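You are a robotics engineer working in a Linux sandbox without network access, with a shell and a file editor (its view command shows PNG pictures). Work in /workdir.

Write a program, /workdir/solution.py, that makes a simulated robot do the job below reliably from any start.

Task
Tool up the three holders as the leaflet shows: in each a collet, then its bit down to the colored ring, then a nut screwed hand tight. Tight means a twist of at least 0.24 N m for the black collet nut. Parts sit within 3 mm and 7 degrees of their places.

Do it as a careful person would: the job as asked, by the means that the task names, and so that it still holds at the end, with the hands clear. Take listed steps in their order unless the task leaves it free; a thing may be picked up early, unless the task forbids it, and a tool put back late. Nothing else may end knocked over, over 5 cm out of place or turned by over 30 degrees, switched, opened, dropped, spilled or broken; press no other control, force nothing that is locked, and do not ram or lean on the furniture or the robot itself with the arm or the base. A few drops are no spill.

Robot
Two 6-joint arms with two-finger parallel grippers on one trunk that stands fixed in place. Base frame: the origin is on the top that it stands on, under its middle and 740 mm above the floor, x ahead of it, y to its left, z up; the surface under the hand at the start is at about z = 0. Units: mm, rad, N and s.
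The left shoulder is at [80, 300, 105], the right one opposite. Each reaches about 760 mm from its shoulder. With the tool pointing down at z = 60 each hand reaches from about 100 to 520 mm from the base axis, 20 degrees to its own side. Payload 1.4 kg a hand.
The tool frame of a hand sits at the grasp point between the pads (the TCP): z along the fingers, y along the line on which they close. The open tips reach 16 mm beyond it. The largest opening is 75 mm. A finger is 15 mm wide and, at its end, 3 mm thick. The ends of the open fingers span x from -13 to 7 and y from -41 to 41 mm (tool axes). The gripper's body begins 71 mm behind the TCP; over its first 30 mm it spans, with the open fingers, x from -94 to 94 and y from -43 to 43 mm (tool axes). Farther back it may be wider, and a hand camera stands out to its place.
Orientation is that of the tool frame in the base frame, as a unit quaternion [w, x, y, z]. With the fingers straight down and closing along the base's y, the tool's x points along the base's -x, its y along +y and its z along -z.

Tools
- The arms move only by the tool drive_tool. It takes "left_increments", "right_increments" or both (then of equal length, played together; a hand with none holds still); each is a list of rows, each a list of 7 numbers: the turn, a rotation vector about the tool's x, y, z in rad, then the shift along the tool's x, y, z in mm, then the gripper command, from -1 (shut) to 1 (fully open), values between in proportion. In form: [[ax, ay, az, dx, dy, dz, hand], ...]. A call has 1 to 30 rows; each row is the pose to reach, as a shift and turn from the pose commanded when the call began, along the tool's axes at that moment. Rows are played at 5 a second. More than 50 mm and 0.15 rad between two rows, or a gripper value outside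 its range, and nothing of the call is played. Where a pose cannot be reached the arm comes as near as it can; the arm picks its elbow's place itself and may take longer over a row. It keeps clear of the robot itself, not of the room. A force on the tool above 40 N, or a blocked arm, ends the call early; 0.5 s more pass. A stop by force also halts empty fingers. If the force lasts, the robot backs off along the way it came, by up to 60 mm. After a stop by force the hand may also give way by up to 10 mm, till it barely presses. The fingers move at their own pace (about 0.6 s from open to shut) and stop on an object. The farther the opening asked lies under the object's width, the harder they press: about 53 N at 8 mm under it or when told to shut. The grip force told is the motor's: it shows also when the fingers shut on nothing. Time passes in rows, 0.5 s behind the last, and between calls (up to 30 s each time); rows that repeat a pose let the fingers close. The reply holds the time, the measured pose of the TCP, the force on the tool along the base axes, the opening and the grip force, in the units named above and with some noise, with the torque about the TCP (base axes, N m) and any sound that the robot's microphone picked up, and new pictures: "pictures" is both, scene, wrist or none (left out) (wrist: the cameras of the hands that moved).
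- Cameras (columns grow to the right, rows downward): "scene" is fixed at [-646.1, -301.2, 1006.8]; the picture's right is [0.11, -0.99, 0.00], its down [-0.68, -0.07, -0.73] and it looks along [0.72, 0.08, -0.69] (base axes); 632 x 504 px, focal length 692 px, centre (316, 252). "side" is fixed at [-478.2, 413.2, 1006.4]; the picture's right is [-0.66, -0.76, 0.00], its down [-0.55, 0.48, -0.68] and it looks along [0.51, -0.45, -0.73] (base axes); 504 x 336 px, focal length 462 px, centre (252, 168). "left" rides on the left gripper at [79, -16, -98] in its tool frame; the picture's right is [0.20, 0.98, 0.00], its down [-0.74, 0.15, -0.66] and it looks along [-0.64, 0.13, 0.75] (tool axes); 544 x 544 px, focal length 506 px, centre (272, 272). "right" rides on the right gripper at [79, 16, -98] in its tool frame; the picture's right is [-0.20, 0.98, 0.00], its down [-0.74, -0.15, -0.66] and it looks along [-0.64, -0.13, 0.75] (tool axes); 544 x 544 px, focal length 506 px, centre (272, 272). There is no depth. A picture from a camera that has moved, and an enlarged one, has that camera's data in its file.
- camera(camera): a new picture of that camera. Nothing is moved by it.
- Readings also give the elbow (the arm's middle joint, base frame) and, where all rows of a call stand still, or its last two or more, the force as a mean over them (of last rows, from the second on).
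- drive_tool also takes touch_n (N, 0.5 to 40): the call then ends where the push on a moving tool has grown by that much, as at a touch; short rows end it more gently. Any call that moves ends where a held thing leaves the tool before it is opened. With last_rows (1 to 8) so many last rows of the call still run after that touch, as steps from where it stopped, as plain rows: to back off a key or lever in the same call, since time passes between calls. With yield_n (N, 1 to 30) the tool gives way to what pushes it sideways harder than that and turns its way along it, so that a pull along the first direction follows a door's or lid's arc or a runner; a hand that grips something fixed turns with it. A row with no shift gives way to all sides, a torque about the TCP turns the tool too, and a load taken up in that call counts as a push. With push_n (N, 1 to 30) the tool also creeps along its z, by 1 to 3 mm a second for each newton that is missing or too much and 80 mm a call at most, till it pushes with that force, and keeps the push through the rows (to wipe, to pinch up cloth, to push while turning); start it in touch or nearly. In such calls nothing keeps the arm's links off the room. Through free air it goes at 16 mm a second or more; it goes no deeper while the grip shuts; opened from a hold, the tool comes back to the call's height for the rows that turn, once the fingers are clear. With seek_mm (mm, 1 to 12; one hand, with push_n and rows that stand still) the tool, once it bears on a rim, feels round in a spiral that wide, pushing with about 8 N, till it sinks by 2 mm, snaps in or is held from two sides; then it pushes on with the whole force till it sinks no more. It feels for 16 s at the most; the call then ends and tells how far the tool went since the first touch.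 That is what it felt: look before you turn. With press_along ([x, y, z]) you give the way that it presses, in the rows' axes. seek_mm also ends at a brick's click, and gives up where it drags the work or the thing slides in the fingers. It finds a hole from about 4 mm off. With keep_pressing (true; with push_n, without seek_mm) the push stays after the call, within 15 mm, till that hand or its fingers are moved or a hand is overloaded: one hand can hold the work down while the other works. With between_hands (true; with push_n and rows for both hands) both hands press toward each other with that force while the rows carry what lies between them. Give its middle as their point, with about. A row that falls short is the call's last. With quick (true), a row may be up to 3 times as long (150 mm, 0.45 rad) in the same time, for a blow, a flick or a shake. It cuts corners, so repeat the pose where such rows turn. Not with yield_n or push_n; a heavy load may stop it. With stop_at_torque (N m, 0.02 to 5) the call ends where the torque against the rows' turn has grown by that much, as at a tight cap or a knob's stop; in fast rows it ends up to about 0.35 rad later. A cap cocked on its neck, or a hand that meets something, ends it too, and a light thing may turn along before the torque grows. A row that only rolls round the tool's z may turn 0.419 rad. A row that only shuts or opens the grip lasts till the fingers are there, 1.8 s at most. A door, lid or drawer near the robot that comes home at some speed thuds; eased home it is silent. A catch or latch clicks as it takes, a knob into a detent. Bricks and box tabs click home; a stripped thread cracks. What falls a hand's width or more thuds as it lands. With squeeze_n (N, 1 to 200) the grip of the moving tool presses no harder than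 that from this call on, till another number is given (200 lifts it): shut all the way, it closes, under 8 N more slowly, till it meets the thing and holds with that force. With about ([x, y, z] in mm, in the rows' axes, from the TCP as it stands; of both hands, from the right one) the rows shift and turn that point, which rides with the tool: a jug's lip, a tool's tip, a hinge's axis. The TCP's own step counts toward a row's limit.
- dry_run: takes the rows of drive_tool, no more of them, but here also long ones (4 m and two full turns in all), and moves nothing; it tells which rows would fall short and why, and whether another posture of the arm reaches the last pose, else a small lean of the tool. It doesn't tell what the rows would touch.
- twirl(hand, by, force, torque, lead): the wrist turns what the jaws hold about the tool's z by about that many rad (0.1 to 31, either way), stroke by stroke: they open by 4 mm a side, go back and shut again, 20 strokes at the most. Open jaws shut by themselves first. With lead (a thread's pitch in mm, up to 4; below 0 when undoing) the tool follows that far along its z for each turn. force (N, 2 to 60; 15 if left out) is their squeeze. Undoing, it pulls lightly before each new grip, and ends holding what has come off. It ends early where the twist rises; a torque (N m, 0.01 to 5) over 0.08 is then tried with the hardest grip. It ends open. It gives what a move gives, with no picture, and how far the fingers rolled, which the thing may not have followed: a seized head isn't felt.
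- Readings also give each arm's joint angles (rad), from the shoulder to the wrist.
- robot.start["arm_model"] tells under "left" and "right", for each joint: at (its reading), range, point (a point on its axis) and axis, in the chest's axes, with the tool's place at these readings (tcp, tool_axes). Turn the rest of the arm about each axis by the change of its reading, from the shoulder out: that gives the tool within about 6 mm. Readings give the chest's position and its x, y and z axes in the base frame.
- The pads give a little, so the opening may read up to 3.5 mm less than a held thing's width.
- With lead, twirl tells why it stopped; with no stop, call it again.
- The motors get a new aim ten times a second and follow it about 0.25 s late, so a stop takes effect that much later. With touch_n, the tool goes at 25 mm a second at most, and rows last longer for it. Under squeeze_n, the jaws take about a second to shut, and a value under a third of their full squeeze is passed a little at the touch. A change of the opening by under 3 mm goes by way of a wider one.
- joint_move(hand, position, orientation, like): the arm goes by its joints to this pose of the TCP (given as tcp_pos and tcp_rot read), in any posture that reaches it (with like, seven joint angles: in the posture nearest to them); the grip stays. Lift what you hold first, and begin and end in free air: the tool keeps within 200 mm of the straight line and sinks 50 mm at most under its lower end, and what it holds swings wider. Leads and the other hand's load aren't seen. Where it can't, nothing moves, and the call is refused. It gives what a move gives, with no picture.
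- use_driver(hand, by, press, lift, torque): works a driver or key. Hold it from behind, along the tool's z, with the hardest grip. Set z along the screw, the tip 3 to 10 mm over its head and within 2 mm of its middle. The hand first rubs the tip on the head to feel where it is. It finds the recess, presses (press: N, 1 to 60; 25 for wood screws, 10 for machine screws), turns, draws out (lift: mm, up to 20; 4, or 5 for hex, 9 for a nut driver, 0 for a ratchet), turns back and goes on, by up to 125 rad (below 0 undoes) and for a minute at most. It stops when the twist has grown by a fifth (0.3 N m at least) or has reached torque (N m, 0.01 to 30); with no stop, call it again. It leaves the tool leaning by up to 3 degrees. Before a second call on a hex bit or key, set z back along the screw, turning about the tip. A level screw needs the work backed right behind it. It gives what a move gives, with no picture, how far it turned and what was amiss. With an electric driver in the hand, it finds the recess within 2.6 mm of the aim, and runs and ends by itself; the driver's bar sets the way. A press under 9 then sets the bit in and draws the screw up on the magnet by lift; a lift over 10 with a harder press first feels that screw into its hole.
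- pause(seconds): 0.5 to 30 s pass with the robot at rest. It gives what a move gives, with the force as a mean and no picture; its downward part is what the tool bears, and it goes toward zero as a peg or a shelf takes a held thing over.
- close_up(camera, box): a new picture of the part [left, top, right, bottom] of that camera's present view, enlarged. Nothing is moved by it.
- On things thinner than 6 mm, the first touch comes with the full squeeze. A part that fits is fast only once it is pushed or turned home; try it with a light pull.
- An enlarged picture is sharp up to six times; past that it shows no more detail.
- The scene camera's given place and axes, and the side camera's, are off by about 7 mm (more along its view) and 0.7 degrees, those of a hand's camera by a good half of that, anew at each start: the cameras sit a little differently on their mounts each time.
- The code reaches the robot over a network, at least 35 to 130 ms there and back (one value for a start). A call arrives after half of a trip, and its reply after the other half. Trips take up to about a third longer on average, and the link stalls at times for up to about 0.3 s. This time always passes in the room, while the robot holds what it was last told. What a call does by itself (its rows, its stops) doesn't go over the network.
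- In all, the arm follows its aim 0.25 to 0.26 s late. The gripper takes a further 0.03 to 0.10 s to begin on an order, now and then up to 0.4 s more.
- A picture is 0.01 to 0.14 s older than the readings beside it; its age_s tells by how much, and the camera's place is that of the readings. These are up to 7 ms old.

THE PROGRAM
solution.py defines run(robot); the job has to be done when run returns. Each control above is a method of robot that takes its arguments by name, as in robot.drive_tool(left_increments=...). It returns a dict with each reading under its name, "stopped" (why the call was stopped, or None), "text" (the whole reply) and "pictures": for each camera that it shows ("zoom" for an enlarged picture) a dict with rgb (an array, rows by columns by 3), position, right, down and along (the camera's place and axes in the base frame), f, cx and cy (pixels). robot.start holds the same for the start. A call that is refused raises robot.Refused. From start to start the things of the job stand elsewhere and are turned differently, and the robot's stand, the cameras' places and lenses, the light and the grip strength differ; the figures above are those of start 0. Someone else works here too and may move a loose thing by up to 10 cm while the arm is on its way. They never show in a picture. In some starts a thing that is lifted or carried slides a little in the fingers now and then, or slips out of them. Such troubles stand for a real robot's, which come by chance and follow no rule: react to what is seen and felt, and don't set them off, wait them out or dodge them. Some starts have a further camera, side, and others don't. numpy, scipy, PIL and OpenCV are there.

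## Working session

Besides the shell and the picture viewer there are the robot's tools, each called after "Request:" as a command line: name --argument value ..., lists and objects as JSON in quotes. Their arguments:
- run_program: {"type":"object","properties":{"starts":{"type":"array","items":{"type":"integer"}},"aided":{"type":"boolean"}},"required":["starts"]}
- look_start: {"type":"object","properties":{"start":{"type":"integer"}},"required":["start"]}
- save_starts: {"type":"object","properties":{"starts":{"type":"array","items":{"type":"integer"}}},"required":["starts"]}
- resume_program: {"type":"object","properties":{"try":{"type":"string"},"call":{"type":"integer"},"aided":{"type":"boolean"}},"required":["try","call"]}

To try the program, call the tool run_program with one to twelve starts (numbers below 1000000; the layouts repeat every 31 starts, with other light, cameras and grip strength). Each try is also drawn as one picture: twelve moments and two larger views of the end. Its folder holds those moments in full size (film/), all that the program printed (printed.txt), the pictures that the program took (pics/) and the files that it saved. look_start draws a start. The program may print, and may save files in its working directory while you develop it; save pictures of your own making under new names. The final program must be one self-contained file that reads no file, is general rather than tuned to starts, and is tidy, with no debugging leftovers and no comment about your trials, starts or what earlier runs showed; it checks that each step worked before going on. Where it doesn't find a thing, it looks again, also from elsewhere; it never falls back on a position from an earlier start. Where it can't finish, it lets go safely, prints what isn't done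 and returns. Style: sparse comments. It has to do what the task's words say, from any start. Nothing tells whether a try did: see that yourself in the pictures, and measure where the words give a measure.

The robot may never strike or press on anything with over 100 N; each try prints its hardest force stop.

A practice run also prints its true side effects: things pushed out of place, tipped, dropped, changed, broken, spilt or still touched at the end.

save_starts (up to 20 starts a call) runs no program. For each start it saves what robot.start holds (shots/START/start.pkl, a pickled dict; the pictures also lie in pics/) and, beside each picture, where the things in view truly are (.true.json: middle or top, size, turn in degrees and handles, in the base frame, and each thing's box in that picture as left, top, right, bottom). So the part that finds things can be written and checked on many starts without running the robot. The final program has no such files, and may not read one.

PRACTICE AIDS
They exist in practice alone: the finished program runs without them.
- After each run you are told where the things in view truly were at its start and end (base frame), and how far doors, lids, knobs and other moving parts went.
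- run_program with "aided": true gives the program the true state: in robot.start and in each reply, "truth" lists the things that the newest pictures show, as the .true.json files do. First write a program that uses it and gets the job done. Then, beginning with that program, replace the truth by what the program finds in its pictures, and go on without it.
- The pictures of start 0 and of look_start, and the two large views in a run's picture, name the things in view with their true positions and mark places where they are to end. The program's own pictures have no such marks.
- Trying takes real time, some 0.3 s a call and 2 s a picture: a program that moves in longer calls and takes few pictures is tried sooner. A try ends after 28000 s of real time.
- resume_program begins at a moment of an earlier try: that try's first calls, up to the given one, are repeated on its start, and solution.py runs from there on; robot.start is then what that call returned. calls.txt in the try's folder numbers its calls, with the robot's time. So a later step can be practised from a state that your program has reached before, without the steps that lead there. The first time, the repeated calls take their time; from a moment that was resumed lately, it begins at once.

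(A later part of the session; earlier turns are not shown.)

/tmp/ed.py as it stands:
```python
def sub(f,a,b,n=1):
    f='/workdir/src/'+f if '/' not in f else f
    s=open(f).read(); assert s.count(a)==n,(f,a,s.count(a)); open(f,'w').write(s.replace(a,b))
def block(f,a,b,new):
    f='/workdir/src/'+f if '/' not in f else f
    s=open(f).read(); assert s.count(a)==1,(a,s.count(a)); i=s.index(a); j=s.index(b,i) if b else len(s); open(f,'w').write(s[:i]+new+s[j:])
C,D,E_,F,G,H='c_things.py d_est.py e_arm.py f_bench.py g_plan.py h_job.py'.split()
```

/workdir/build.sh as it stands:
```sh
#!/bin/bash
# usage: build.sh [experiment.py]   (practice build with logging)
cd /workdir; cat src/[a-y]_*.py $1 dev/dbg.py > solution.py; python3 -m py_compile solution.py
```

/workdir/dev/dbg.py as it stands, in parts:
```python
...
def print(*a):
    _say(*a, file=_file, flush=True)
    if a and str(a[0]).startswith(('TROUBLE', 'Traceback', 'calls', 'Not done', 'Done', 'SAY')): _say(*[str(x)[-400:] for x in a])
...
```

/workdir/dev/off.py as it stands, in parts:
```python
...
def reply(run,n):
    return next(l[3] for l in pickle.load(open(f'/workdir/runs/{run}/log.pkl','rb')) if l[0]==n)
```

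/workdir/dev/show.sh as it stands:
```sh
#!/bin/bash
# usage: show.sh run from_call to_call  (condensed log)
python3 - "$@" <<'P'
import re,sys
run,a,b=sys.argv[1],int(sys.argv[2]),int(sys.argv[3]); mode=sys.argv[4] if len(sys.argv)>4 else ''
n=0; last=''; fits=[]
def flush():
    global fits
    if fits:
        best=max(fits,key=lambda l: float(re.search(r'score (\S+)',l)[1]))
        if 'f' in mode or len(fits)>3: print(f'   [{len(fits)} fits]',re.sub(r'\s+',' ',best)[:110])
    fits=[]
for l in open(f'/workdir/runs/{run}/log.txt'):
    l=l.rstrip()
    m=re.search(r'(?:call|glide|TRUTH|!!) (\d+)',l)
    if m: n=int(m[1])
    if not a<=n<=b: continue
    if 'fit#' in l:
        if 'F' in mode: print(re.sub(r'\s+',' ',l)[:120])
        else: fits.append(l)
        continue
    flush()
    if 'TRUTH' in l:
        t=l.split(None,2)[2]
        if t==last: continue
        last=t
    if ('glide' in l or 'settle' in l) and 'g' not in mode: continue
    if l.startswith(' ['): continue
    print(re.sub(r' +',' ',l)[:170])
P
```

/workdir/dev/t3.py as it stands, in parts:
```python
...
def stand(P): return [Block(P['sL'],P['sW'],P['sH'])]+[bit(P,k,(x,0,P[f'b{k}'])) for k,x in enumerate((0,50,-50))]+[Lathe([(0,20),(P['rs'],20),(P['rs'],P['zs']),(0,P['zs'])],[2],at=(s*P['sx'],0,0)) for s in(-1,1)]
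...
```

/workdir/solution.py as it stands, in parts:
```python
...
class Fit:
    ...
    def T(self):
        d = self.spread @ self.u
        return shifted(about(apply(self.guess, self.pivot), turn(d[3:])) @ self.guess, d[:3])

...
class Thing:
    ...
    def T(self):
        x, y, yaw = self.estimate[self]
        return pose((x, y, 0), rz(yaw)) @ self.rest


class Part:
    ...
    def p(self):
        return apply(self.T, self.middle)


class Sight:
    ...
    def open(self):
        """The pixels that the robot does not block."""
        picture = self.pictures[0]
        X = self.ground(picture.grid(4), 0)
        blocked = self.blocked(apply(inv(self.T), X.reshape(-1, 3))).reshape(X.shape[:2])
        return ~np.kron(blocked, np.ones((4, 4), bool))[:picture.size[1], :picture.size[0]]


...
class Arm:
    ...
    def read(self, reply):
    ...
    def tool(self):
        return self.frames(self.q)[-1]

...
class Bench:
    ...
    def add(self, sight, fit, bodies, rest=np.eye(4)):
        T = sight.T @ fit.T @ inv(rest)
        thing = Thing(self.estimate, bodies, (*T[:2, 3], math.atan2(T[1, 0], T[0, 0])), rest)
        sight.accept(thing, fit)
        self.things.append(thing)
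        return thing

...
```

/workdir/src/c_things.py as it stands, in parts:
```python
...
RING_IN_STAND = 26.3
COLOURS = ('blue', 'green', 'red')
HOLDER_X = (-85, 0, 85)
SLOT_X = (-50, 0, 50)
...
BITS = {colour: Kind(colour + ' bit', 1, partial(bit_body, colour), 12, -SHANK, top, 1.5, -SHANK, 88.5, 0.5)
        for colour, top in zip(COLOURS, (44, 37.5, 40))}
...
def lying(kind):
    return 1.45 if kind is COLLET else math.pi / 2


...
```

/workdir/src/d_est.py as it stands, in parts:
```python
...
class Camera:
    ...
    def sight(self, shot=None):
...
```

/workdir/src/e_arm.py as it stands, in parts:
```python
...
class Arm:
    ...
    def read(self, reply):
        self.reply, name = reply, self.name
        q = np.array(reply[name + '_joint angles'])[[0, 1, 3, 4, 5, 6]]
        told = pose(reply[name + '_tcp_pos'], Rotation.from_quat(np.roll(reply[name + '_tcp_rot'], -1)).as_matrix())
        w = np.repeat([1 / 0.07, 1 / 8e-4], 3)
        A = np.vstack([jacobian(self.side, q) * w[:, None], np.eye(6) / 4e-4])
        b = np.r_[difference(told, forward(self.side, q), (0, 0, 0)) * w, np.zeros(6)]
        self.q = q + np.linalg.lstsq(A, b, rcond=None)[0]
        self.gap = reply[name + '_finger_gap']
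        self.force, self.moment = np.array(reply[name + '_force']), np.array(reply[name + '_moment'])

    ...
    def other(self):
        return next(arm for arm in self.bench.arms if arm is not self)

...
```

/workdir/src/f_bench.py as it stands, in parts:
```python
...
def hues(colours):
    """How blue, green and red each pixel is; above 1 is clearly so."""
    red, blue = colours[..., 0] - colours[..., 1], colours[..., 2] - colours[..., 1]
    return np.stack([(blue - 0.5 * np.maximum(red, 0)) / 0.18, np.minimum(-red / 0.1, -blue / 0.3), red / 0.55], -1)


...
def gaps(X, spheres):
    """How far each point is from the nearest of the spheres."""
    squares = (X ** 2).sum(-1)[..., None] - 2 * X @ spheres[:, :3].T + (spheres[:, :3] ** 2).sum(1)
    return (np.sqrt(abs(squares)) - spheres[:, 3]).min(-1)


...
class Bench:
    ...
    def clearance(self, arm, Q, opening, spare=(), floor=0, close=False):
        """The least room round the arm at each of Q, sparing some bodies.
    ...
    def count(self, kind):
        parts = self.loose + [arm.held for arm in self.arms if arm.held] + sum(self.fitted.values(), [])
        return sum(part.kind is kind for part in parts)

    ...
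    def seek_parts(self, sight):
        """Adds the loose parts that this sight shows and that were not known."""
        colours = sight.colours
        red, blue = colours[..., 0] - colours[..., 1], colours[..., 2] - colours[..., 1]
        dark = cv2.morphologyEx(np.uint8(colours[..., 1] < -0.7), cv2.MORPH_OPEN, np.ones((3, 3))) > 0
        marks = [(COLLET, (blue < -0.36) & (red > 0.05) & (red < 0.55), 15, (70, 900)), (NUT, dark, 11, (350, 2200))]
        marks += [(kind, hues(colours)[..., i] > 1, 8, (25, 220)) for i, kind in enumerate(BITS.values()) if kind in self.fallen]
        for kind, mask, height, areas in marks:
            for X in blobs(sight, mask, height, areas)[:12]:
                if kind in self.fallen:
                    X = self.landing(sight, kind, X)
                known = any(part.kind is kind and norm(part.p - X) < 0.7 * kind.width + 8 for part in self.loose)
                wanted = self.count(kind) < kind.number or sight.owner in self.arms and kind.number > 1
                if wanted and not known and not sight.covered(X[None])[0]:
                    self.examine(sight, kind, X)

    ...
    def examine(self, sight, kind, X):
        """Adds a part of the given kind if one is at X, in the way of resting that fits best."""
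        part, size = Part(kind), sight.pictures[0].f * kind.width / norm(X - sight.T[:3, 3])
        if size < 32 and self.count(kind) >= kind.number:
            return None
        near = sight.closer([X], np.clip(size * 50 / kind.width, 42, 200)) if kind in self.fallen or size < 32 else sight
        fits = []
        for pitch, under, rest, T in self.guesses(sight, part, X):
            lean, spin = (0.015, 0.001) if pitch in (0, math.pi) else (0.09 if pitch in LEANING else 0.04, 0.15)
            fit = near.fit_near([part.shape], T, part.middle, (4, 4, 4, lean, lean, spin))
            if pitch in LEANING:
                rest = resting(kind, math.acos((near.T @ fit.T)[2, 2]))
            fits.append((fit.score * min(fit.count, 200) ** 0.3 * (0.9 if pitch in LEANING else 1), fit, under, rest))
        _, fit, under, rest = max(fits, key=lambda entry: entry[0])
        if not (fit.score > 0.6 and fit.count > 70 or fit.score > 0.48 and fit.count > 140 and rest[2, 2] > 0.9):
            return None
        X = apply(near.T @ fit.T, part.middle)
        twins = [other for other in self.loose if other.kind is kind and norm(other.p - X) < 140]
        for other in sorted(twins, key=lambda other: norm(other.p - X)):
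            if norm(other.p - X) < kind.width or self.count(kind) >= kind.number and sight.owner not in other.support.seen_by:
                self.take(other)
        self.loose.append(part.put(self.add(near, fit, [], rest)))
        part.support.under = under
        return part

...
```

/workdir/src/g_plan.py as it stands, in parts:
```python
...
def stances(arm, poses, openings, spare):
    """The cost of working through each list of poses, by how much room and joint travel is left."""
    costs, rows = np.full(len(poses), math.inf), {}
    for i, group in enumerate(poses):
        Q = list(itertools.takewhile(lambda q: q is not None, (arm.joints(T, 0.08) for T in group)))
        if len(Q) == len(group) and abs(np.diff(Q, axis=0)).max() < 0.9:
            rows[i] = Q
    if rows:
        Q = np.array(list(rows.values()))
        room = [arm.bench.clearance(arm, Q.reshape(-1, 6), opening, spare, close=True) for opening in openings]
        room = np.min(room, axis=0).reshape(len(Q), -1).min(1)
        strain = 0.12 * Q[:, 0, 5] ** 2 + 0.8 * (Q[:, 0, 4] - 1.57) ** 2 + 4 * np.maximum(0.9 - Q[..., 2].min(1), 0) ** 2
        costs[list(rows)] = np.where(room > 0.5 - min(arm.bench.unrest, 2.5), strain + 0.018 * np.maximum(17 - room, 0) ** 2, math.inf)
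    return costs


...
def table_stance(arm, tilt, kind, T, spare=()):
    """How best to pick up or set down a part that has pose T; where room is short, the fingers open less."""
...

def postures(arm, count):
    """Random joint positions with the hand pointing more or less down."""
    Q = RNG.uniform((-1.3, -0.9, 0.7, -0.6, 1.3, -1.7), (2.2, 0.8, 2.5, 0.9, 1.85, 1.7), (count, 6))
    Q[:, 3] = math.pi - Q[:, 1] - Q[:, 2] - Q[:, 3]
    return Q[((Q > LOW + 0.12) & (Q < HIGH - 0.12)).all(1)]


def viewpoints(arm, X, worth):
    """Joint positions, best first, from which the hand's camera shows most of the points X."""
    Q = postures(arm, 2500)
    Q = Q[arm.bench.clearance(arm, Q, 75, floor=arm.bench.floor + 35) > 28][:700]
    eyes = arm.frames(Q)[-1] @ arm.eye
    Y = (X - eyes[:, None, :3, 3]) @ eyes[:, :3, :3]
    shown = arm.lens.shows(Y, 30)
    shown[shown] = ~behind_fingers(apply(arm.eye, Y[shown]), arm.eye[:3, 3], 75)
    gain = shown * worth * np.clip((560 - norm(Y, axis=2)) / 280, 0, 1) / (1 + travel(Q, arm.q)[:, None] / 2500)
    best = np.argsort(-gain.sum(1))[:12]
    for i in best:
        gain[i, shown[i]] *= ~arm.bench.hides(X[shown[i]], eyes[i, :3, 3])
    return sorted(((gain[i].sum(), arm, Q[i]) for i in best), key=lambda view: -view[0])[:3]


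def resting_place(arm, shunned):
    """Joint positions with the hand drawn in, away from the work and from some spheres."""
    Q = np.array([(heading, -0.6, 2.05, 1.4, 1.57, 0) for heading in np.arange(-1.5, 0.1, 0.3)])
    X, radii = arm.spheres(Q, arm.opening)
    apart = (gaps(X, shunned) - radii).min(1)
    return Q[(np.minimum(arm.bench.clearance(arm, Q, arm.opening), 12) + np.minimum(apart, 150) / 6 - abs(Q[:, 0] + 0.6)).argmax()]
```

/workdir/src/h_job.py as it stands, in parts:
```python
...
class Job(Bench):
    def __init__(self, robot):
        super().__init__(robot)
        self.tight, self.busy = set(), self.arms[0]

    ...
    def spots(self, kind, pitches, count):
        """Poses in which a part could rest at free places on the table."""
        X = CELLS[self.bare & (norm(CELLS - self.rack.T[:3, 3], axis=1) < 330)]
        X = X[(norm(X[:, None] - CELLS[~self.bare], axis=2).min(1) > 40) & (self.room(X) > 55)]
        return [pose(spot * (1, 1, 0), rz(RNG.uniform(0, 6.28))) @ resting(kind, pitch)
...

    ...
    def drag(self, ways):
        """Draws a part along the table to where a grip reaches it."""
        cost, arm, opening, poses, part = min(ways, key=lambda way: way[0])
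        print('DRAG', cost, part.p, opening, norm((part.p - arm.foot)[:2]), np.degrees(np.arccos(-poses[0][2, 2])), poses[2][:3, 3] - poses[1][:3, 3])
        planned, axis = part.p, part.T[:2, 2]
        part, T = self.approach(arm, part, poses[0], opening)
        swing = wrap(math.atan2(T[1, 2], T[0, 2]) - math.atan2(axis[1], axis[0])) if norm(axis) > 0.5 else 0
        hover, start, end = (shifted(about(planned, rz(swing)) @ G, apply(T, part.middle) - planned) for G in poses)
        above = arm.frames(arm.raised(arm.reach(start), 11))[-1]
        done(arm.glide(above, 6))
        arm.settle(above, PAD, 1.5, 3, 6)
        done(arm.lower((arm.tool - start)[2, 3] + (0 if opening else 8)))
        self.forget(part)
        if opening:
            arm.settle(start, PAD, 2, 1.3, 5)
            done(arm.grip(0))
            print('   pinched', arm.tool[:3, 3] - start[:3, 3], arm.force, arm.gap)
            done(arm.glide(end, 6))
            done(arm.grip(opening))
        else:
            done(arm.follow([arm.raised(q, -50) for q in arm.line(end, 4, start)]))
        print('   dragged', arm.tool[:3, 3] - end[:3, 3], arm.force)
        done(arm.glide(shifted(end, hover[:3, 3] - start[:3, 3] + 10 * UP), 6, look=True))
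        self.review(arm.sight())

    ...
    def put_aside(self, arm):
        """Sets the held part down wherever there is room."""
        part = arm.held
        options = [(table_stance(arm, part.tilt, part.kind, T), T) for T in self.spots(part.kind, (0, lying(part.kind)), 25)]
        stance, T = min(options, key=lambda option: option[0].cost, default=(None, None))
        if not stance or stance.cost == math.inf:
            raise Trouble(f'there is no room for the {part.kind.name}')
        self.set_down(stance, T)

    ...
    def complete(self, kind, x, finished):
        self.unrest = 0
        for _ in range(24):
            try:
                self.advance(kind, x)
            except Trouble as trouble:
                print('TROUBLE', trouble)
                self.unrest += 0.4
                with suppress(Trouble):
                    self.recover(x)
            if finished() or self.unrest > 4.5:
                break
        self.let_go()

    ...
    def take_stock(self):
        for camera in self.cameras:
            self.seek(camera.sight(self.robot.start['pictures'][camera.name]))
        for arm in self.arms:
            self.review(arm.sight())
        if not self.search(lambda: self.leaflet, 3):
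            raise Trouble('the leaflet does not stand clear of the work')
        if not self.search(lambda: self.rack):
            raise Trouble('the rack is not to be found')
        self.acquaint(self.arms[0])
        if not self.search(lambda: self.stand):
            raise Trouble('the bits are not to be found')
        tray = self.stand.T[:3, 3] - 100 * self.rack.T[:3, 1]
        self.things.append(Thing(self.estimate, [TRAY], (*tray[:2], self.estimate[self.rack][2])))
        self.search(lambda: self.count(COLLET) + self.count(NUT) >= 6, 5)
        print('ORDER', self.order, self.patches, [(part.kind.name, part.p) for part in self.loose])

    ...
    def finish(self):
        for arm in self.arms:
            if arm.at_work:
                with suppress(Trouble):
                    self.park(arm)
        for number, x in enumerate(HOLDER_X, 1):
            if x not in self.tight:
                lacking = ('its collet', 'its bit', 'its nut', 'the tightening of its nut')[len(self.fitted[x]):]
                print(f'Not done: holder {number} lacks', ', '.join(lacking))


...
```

```bash
cd /workdir; for r in $(ls runs | tail -1); do echo == $r; dev/show.sh $r 0 400 g | grep -v "^ *> look_at\|^> recover\|fits\]\|park" | head -60; done
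```

```text
== 035_start17
SAY /workdir/runs/025_start17/job559.pkl
 TRUTH 1 red ball [363, -158, 6]y-149t90
PLAN red bit 85 inf inf [ 358.66 -158.09 5.94] [ 0.52 -0.85 0. ] right [ 0. 0. -12.] None
TROUBLE the red bit is out of reach
PLAN red bit 85 inf inf [ 358.55 -157.92 5.94] [ 0.52 -0.85 0. ] right [ 0. 0. 48.] None
TROUBLE the red bit is out of reach
PLAN red bit 85 inf inf [ 358.12 -157.49 5.94] [ 0.52 -0.86 0. ] right [ 0. 0. -48.] None
TROUBLE the red bit is out of reach
PLAN red bit 85 inf inf [ 358.31 -157.33 5.94] [ 0.51 -0.86 0. ] right [ 0. 0. -36.] None
TROUBLE the red bit is out of reach
PLAN red bit 85 inf inf [ 358.22 -157.23 5.94] [ 0.51 -0.86 0. ] right [ 0. 0. -12.] None
> drag call 16 t 1069
DRAG 6.004056851217134 [ 358.22 -157.23 5.94] 75 330.6342391838489 11.459155902616466 [ 33.98 -24.69 4. ]
 glide 19 [ 362.37 -159.1 28.64] err [-0.66 -1.25 -1.41] F [1.6 0.2 0. ] gap 74.7
 settle True 1 [-0.7 -1.36 -1.43] -> [-0.05 0.19 -1.21]
 settle False 5 [1.3 1.46 4.32] -> [1.6 1.64 1.8 ]
 TRUTH 27 red ball [363, -157, 6]y-149t90
 pinched [1.46 2.1 2.1 ] [-1.2 -0.6 0. ] 62.3
 TRUTH 28 red ball [388, -183, 9]y-150t92
 glide 28 [ 393.87 -185.17 21.77] err [-6.2 1.18 0.51] F [-1. -1. 0.] gap 62.3
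 TRUTH 29 red ball [388, -183, 6]y-149t90
 dragged [-5.38 0.18 0.78] [1.3 0.7 0.1]
 glide 30 [ 389.57 -187.72 81.52] err [0.45 0.94 0.47] F [2.4 1.5 1. ] gap 75.1
PLAN red bit 85 14.456478414816399 7.352217438954 [ 382.99 -183.59 8.86] [ 0.46 -0.86 0.21] right [-90. 168.54 180. ] [[ -0. -0.94 -0.33 225. ]
> pick call 32 t 1109
 glide 36 [ 384.65 -179.37 47.37] err [-1.81 0.08 0.23] F [-2.1 -0.1 -0.3] gap 18.7
 glide 37 [ 386.17 -183.28 31.15] err [-2.14 -0.23 -2.62] F [-0.6 -0.6 -0.4] gap 18.7
 settle True 1 [-2.23 -0.28 -2.6 ] -> [ 0.98 -0.98 -1.71]
 settle True 1 [ 1.52 -0.11 1.54] -> [-0.36 -0.25 -1.12]
 TRUTH 41 red ball [388, -184, 6]y-152t89
 TRUTH 42 red ball [388, -184, 45]y-152t89
 glide 43 [ 386.52 -175.4 88.6 ] err [ 1.96 -0.13 2.22] F [0.5 0.4 1.6] gap 11.0
> set_down call 43 t 1143
 TRUTH 45 red ball [224, -413, 47]y9t102
 in hand [ 0.16 0.64 11.26] axis [ 0.99 -0. 0.17]
 TRUTH 46 red ball [223, -413, 11]y15t93
 glide 46 [ 222.91 -416.01 27.01] err [-1.42 -0.32 -1.28] F [-0.7 0.4 -0.6] gap 10.8
 settle True 0 [-1.48 -0.35 -1.28] -> [-1.48 -0.35 -1.28]
 TRUTH 47 red ball [221, -411, 6]y18t90
 > release call 47 t 1159
 TRUTH 48 red ball [222, -411, 6]y18t90
 glide 49 [ 221.63 -418.64 64.63] err [ 1.54 -0.56 0.93] F [ 2. -1.6 1.5] gap 25.7
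TROUBLE the red bit is not where it was
PLAN red bit 85 3.55756074494232 2.445838079921898 [ 219.7 -416.73 5.94] [-0.33 0.94 0. ] right [ 51. 0. -12.] None
> pick call 52 t 1167
 glide 56 [ 210.17 -397.3 42.6 ] err [-1.63 -0.32 -1.3 ] F [-0.7 -2.8 0.8] gap 30.8
TROUBLE the red bit is not where it was
 glide 59 [ 206.3 -391.2 60.21] err [1.16 0.14 1.54] F [ 1.3 -0.4 0.5] gap 46.8
 glide 60 [ 205.29 -384.8 80.62] err [ 0.72 -0.46 1.95] F [0. 0.9 1.1] gap 46.8
 !! 61 drive_tool ["right hand out of reach, approached as far as the arm can: row 3 (row 3: the arm would meet the robot's body; short by 6.0 mm and 0.0 rad)"]
 glide 61 [ 203.8 -378.98 101.43] err [ 1.43 -4.68 -11.53] F [ 1. -2.5 -2.6] gap 46.8
 !! 63 drive_tool ["right hand out of reach, approached as far as the arm can: row 1 (row 1: the arm would meet the robot's body; short by 8.0 mm and 0.017 rad)"]
 glide 63 [ 203.01 -377.38 108.76] err [ 2.14 -6.3 -18.93] F [ 0.7 -3.1 -0.8] gap 46.8
 !! 65 drive_tool ["right hand out of reach, approached as far as the arm can: row 1 (row 1: the arm would meet the robot's body; short by 7.0 mm and 0.017 rad)"]
 glide 65 [ 202.95 -377.4 108.69] err [ 2.1 -6.53 -18.8 ] F [ 0.4 0. -1.7] gap 46.8
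PLAN red bit 85 7.493156298032067 5.0521394258769465 [ 218.67 -417.65 5.94] [-0.32 0.95 0. ] right [58. 11.46 24. ] None
> pick call 65 t 1192
 glide 69 [ 215.46 -397.97 43.38] err [-2.08 -0.65 0.76] F [ 0.2 0.7 -1.1] gap 25.7
 glide 70 [ 224.16 -404.42 28.22] err [-1.47 0.18 -0.34] F [-0.4 -0.7 0.2] gap 25.7
 settle True 0 [-1.49 0.17 -0.33] -> [-1.49 0.17 -0.33]
```

View /workdir/start0/pics/000_scene.png

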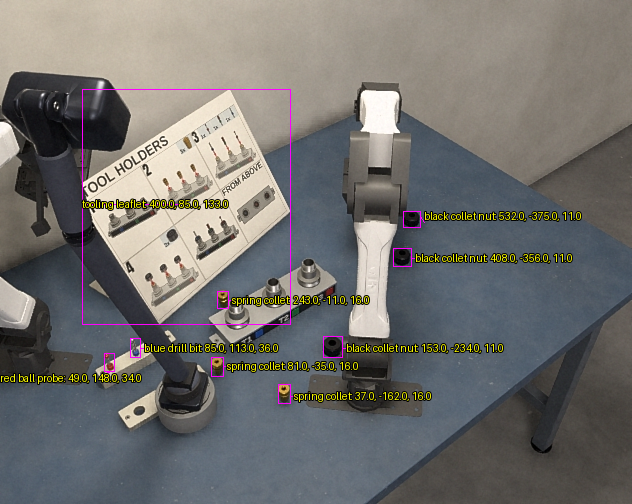

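View /workdir/runs/023_start17/film.png

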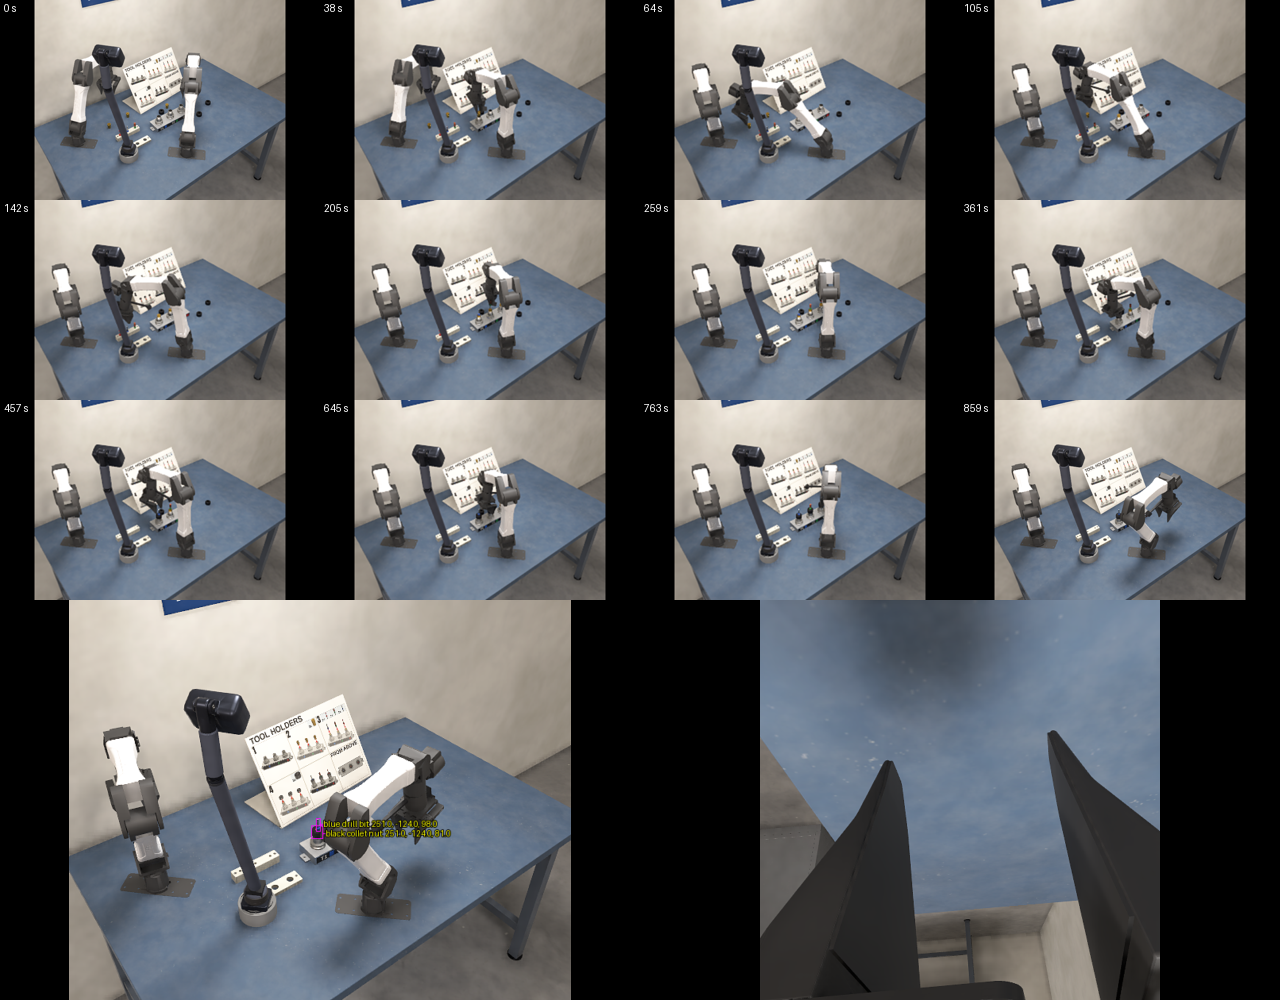

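```bash
cd /workdir && cp -r src old/src_v5 && PYTHONPATH=/tmp python3 - <<'E'
from ed import *
import re
f='/workdir/src/h_job.py'; s=open(f).read()
s,n=re.subn(r"(?m)^ *print\((?!f?'Not done).*\n","",s); print(n); open(f,'w').write(s)
sub(H,"        cost, arm, opening, poses, part = min(ways","        _, arm, opening, poses, part = min(ways")
sub(H,"self.tight, self.busy = set(), self.arms[0]","self.tight, self.troubles, self.busy = set(), {}, self.arms[0]")
sub(H,"""            except Trouble as trouble:
                self.unrest += 0.4
                with suppress(Trouble):
""","""            except (Trouble, self.robot.Refused) as trouble:
                self.troubles[x] = trouble
                self.unrest += 0.4
                with suppress(Trouble):
""")
sub(H,"""                print(f'Not done: holder {number} lacks', ', '.join(lacking))""","""                reason = f'({self.troubles[x]})' if x in self.troubles else ''
                print(f'Not done: holder {number} lacks', ', '.join(lacking), reason)""")
sub(H,"""    except Trouble as trouble:
        print('Not done:', trouble)""","""    except (Trouble, robot.Refused) as trouble:
        print('Not done:', trouble)""")
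sub(H,"""        tray = self.stand.T[:3, 3] - 100""","""        # A low empty tray goes with the stand; the fingers only have to keep off it.
        tray = self.stand.T[:3, 3] - 100""")
open('/workdir/dev/dbg.py','a').write('''

def _after(cls, name, say):
    f = getattr(cls, name)
    def g(self, *a, **k):
        r = f(self, *a, **k); say(self, r, *a); return r
    setattr(cls, name, g)
_after(Job, 'measure', lambda s, r, arm, part: print('   height', part.kind.name, r))
_after(Job, 'plan', lambda s, r, parts, x: print('PLAN', parts[0].kind.name, x, r[0], r[2].cost, r[1].p, r[1].T[:3, 2], r[2].arm.name, np.degrees([r[2].tilt, r[2].yaw, r[3].yaw]), None if r[4] is None else r[4][:3, 3]))
_after(Job, 'stroke', lambda s, r, arm, poses: print('   stroke', r, 'M', arm.moment, 'F', arm.force))
_after(Job, 'take_stock', lambda s, r: print('ORDER', s.order, [(p.kind.name, p.p) for p in s.loose]))
_after(Arm, 'lower', lambda s, r, *a: print('      lower', a, s.tool[:3, 3], 'F', s.force))
def _telling(name):
    f = getattr(Job, name)
    def g(self, *a):
        try: return f(self, *a)
        except Exception as e: print('TROUBLE', name, e); raise
    setattr(Job, name, g)
_telling('advance'); _telling('recover')
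''')
E
cat > final.sh <<'E'
#!/bin/bash
cd /workdir; cat src/[a-y]_*.py > solution.py; python3 -m py_compile solution.py
E
chmod +x final.sh; ./final.sh; grep -n "print" solution.py; awk 'length>125{print FILENAME": "FNR": "length}' src/*.py; python3 -m pyflakes solution.py 2>&1 | head; python3 - <<'E'
import ast,re
s=open('/workdir/solution.py').read(); t=ast.parse(s)
names=set()
for n in ast.walk(t):
    if isinstance(n,(ast.FunctionDef,ast.ClassDef)): names.add(n.name)
    if isinstance(n,ast.Name) and isinstance(n.ctx,ast.Store): names.add(n.id)
    if isinstance(n,ast.Attribute) and isinstance(n.ctx,ast.Store): names.add(n.attr)
    if isinstance(n,ast.alias): names.add((n.asname or n.name).split('.')[0])
loads={n.id for n in ast.walk(t) if isinstance(n,ast.Name) and isinstance(n.ctx,ast.Load)}|{n.attr for n in ast.walk(t) if isinstance(n,ast.Attribute) and isinstance(n.ctx,ast.Load)}
print(sorted(names-loads))
for f in ast.walk(t):
    if isinstance(f,ast.FunctionDef):
        st={n.id for n in ast.walk(f) if isinstance(n,ast.Name) and isinstance(n.ctx,ast.Store)}|{a.arg for a in f.args.args}
        ld={n.id for n in ast.walk(f) if isinstance(n,ast.Name) and isinstance(n.ctx,ast.Load)}
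        if st-ld-{'_','self'}: print(f.name,st-ld-{'_','self'})
E
```

```text
12
2046:                    print(f'Not done: the {part.kind.name} of holder {HOLDER_X.index(x) + 1} does not show in its place')
2067:                print(f'Not done: holder {number} lacks', ', '.join(lacking), reason)
2075:        print('Not done:', trouble)
src/f_bench.py: 261: 129
src/f_bench.py: 318: 126
src/g_plan.py: 83: 135
src/g_plan.py: 208: 131
python3.13: No module named pyflakes
['_', '__getitem__', 'force']
postures {'arm'}
edges {'eye'}
edges {'eye'}
```

```bash
cd /workdir && PYTHONPATH=/tmp python3 - <<'E'
from ed import *
sub(E_,"""        self.gap = reply[name + '_finger_gap']
        self.force, self.moment = np.array(reply[name + '_force']), np.array(reply[name + '_moment'])""","""        self.gap, self.moment = reply[name + '_finger_gap'], reply[name + '_moment']""")
open('/workdir/dev/dbg.py','a').write("Arm.force = property(lambda s: np.array(s.reply[s.name + '_force']))\n")
sub(G,"def postures(arm, count):","def postures(count):")
sub(G,"postures(arm, 2500)","postures(2500)")
sub(G,"""        costs[list(rows)] = np.where(room > 0.5 - min(arm.bench.unrest, 2.5), strain + 0.018 * np.maximum(17 - room, 0) ** 2, math.inf)""",
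"""        free = room > 0.5 - min(arm.bench.unrest, 2.5)
        costs[list(rows)] = np.where(free, strain + 0.018 * np.maximum(17 - room, 0) ** 2, math.inf)""")
sub(G,"""    apart = (gaps(X, shunned) - radii).min(1)
    return Q[(np.minimum(arm.bench.clearance(arm, Q, arm.opening), 12) + np.minimum(apart, 150) / 6 - abs(Q[:, 0] + 0.6)).argmax()]""",
"""    room, apart = arm.bench.clearance(arm, Q, arm.opening), (gaps(X, shunned) - radii).min(1)
    return Q[(np.minimum(room, 12) + np.minimum(apart, 150) / 6 - abs(Q[:, 0] + 0.6)).argmax()]""")
sub(F,"""        marks += [(kind, hues(colours)[..., i] > 1, 8, (25, 220)) for i, kind in enumerate(BITS.values()) if kind in self.fallen]""",
"""        marks += [(kind, hues(colours)[..., i] > 1, 8, (25, 220))
                  for i, kind in enumerate(BITS.values()) if kind in self.fallen]""")
sub(F,"""            if norm(other.p - X) < kind.width or self.count(kind) >= kind.number and sight.owner not in other.support.seen_by:""",
"""            surplus = self.count(kind) >= kind.number and sight.owner not in other.support.seen_by
            if surplus or norm(other.p - X) < kind.width:""")
sub(H,"""        options = [(table_stance(arm, part.tilt, part.kind, T), T) for T in self.spots(part.kind, (0, lying(part.kind)), 25)]""",
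"""        spots = self.spots(part.kind, (0, lying(part.kind), math.pi), 25)
        options = [(table_stance(arm, part.tilt, part.kind, T), T) for T in spots]""")
sub(C,"COLOURS = ('blue', 'green', 'red')\n","COLOURS = ('blue', 'green', 'red')  # in the order in which the leaflet gives them to the holders\n")
E
./build.sh; ls runs/024_start36 shots | head -50
```

```text
runs/024_start36:
pics

shots:
0
1
10
11
12
13
14
15
16
17
18
19
20
21
22
23
24
25
26
27
28
29
3
30
31
32
33
35
36
5
6
64
66
67
7
8
9
```

Request:
look_start --start 98

```text
time: 0.0
left_tcp_pos: [388.6, 216.8, 122.6]
left_tcp_rot: [-0.003, 0.008, 1.0, -0.011]
left_force: [-0.1, -0.4, -0.1]
left_moment: [0.0, -0.05, 0.01]
left_finger_gap: 75.0
left_finger_force: 0.1
left_joint angles: [0.211, 0.431, 0.0, 1.309, 1.401, 1.548, 0.195]
left_elbow: [187.0, 273.0, 344.9]
right_tcp_pos: [400.9, -292.0, 121.8]
right_tcp_rot: [-0.003, 0.004, 1.0, 0.01]
right_force: [0.1, -0.1, -0.4]
right_moment: [0.01, -0.02, -0.02]
right_finger_gap: 75.0
right_finger_force: 0.1
right_joint angles: [0.012, 0.449, 0.0, 1.288, 1.41, 1.552, 0.019]
right_elbow: [194.2, -297.9, 343.0]
chest position: [-0.1, -0.0, 104.9]
chest axes: [[1.0, 0.0, 0.0], [0.0, 1.0, 0.0], [0.0, 0.0, 1.0]]
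pictures: runs/036_start98/pics/000_scene.png, runs/036_start98/pics/000_right.png, runs/036_start98/pics/000_left.png, runs/036_start98/pics/000_side.png
```

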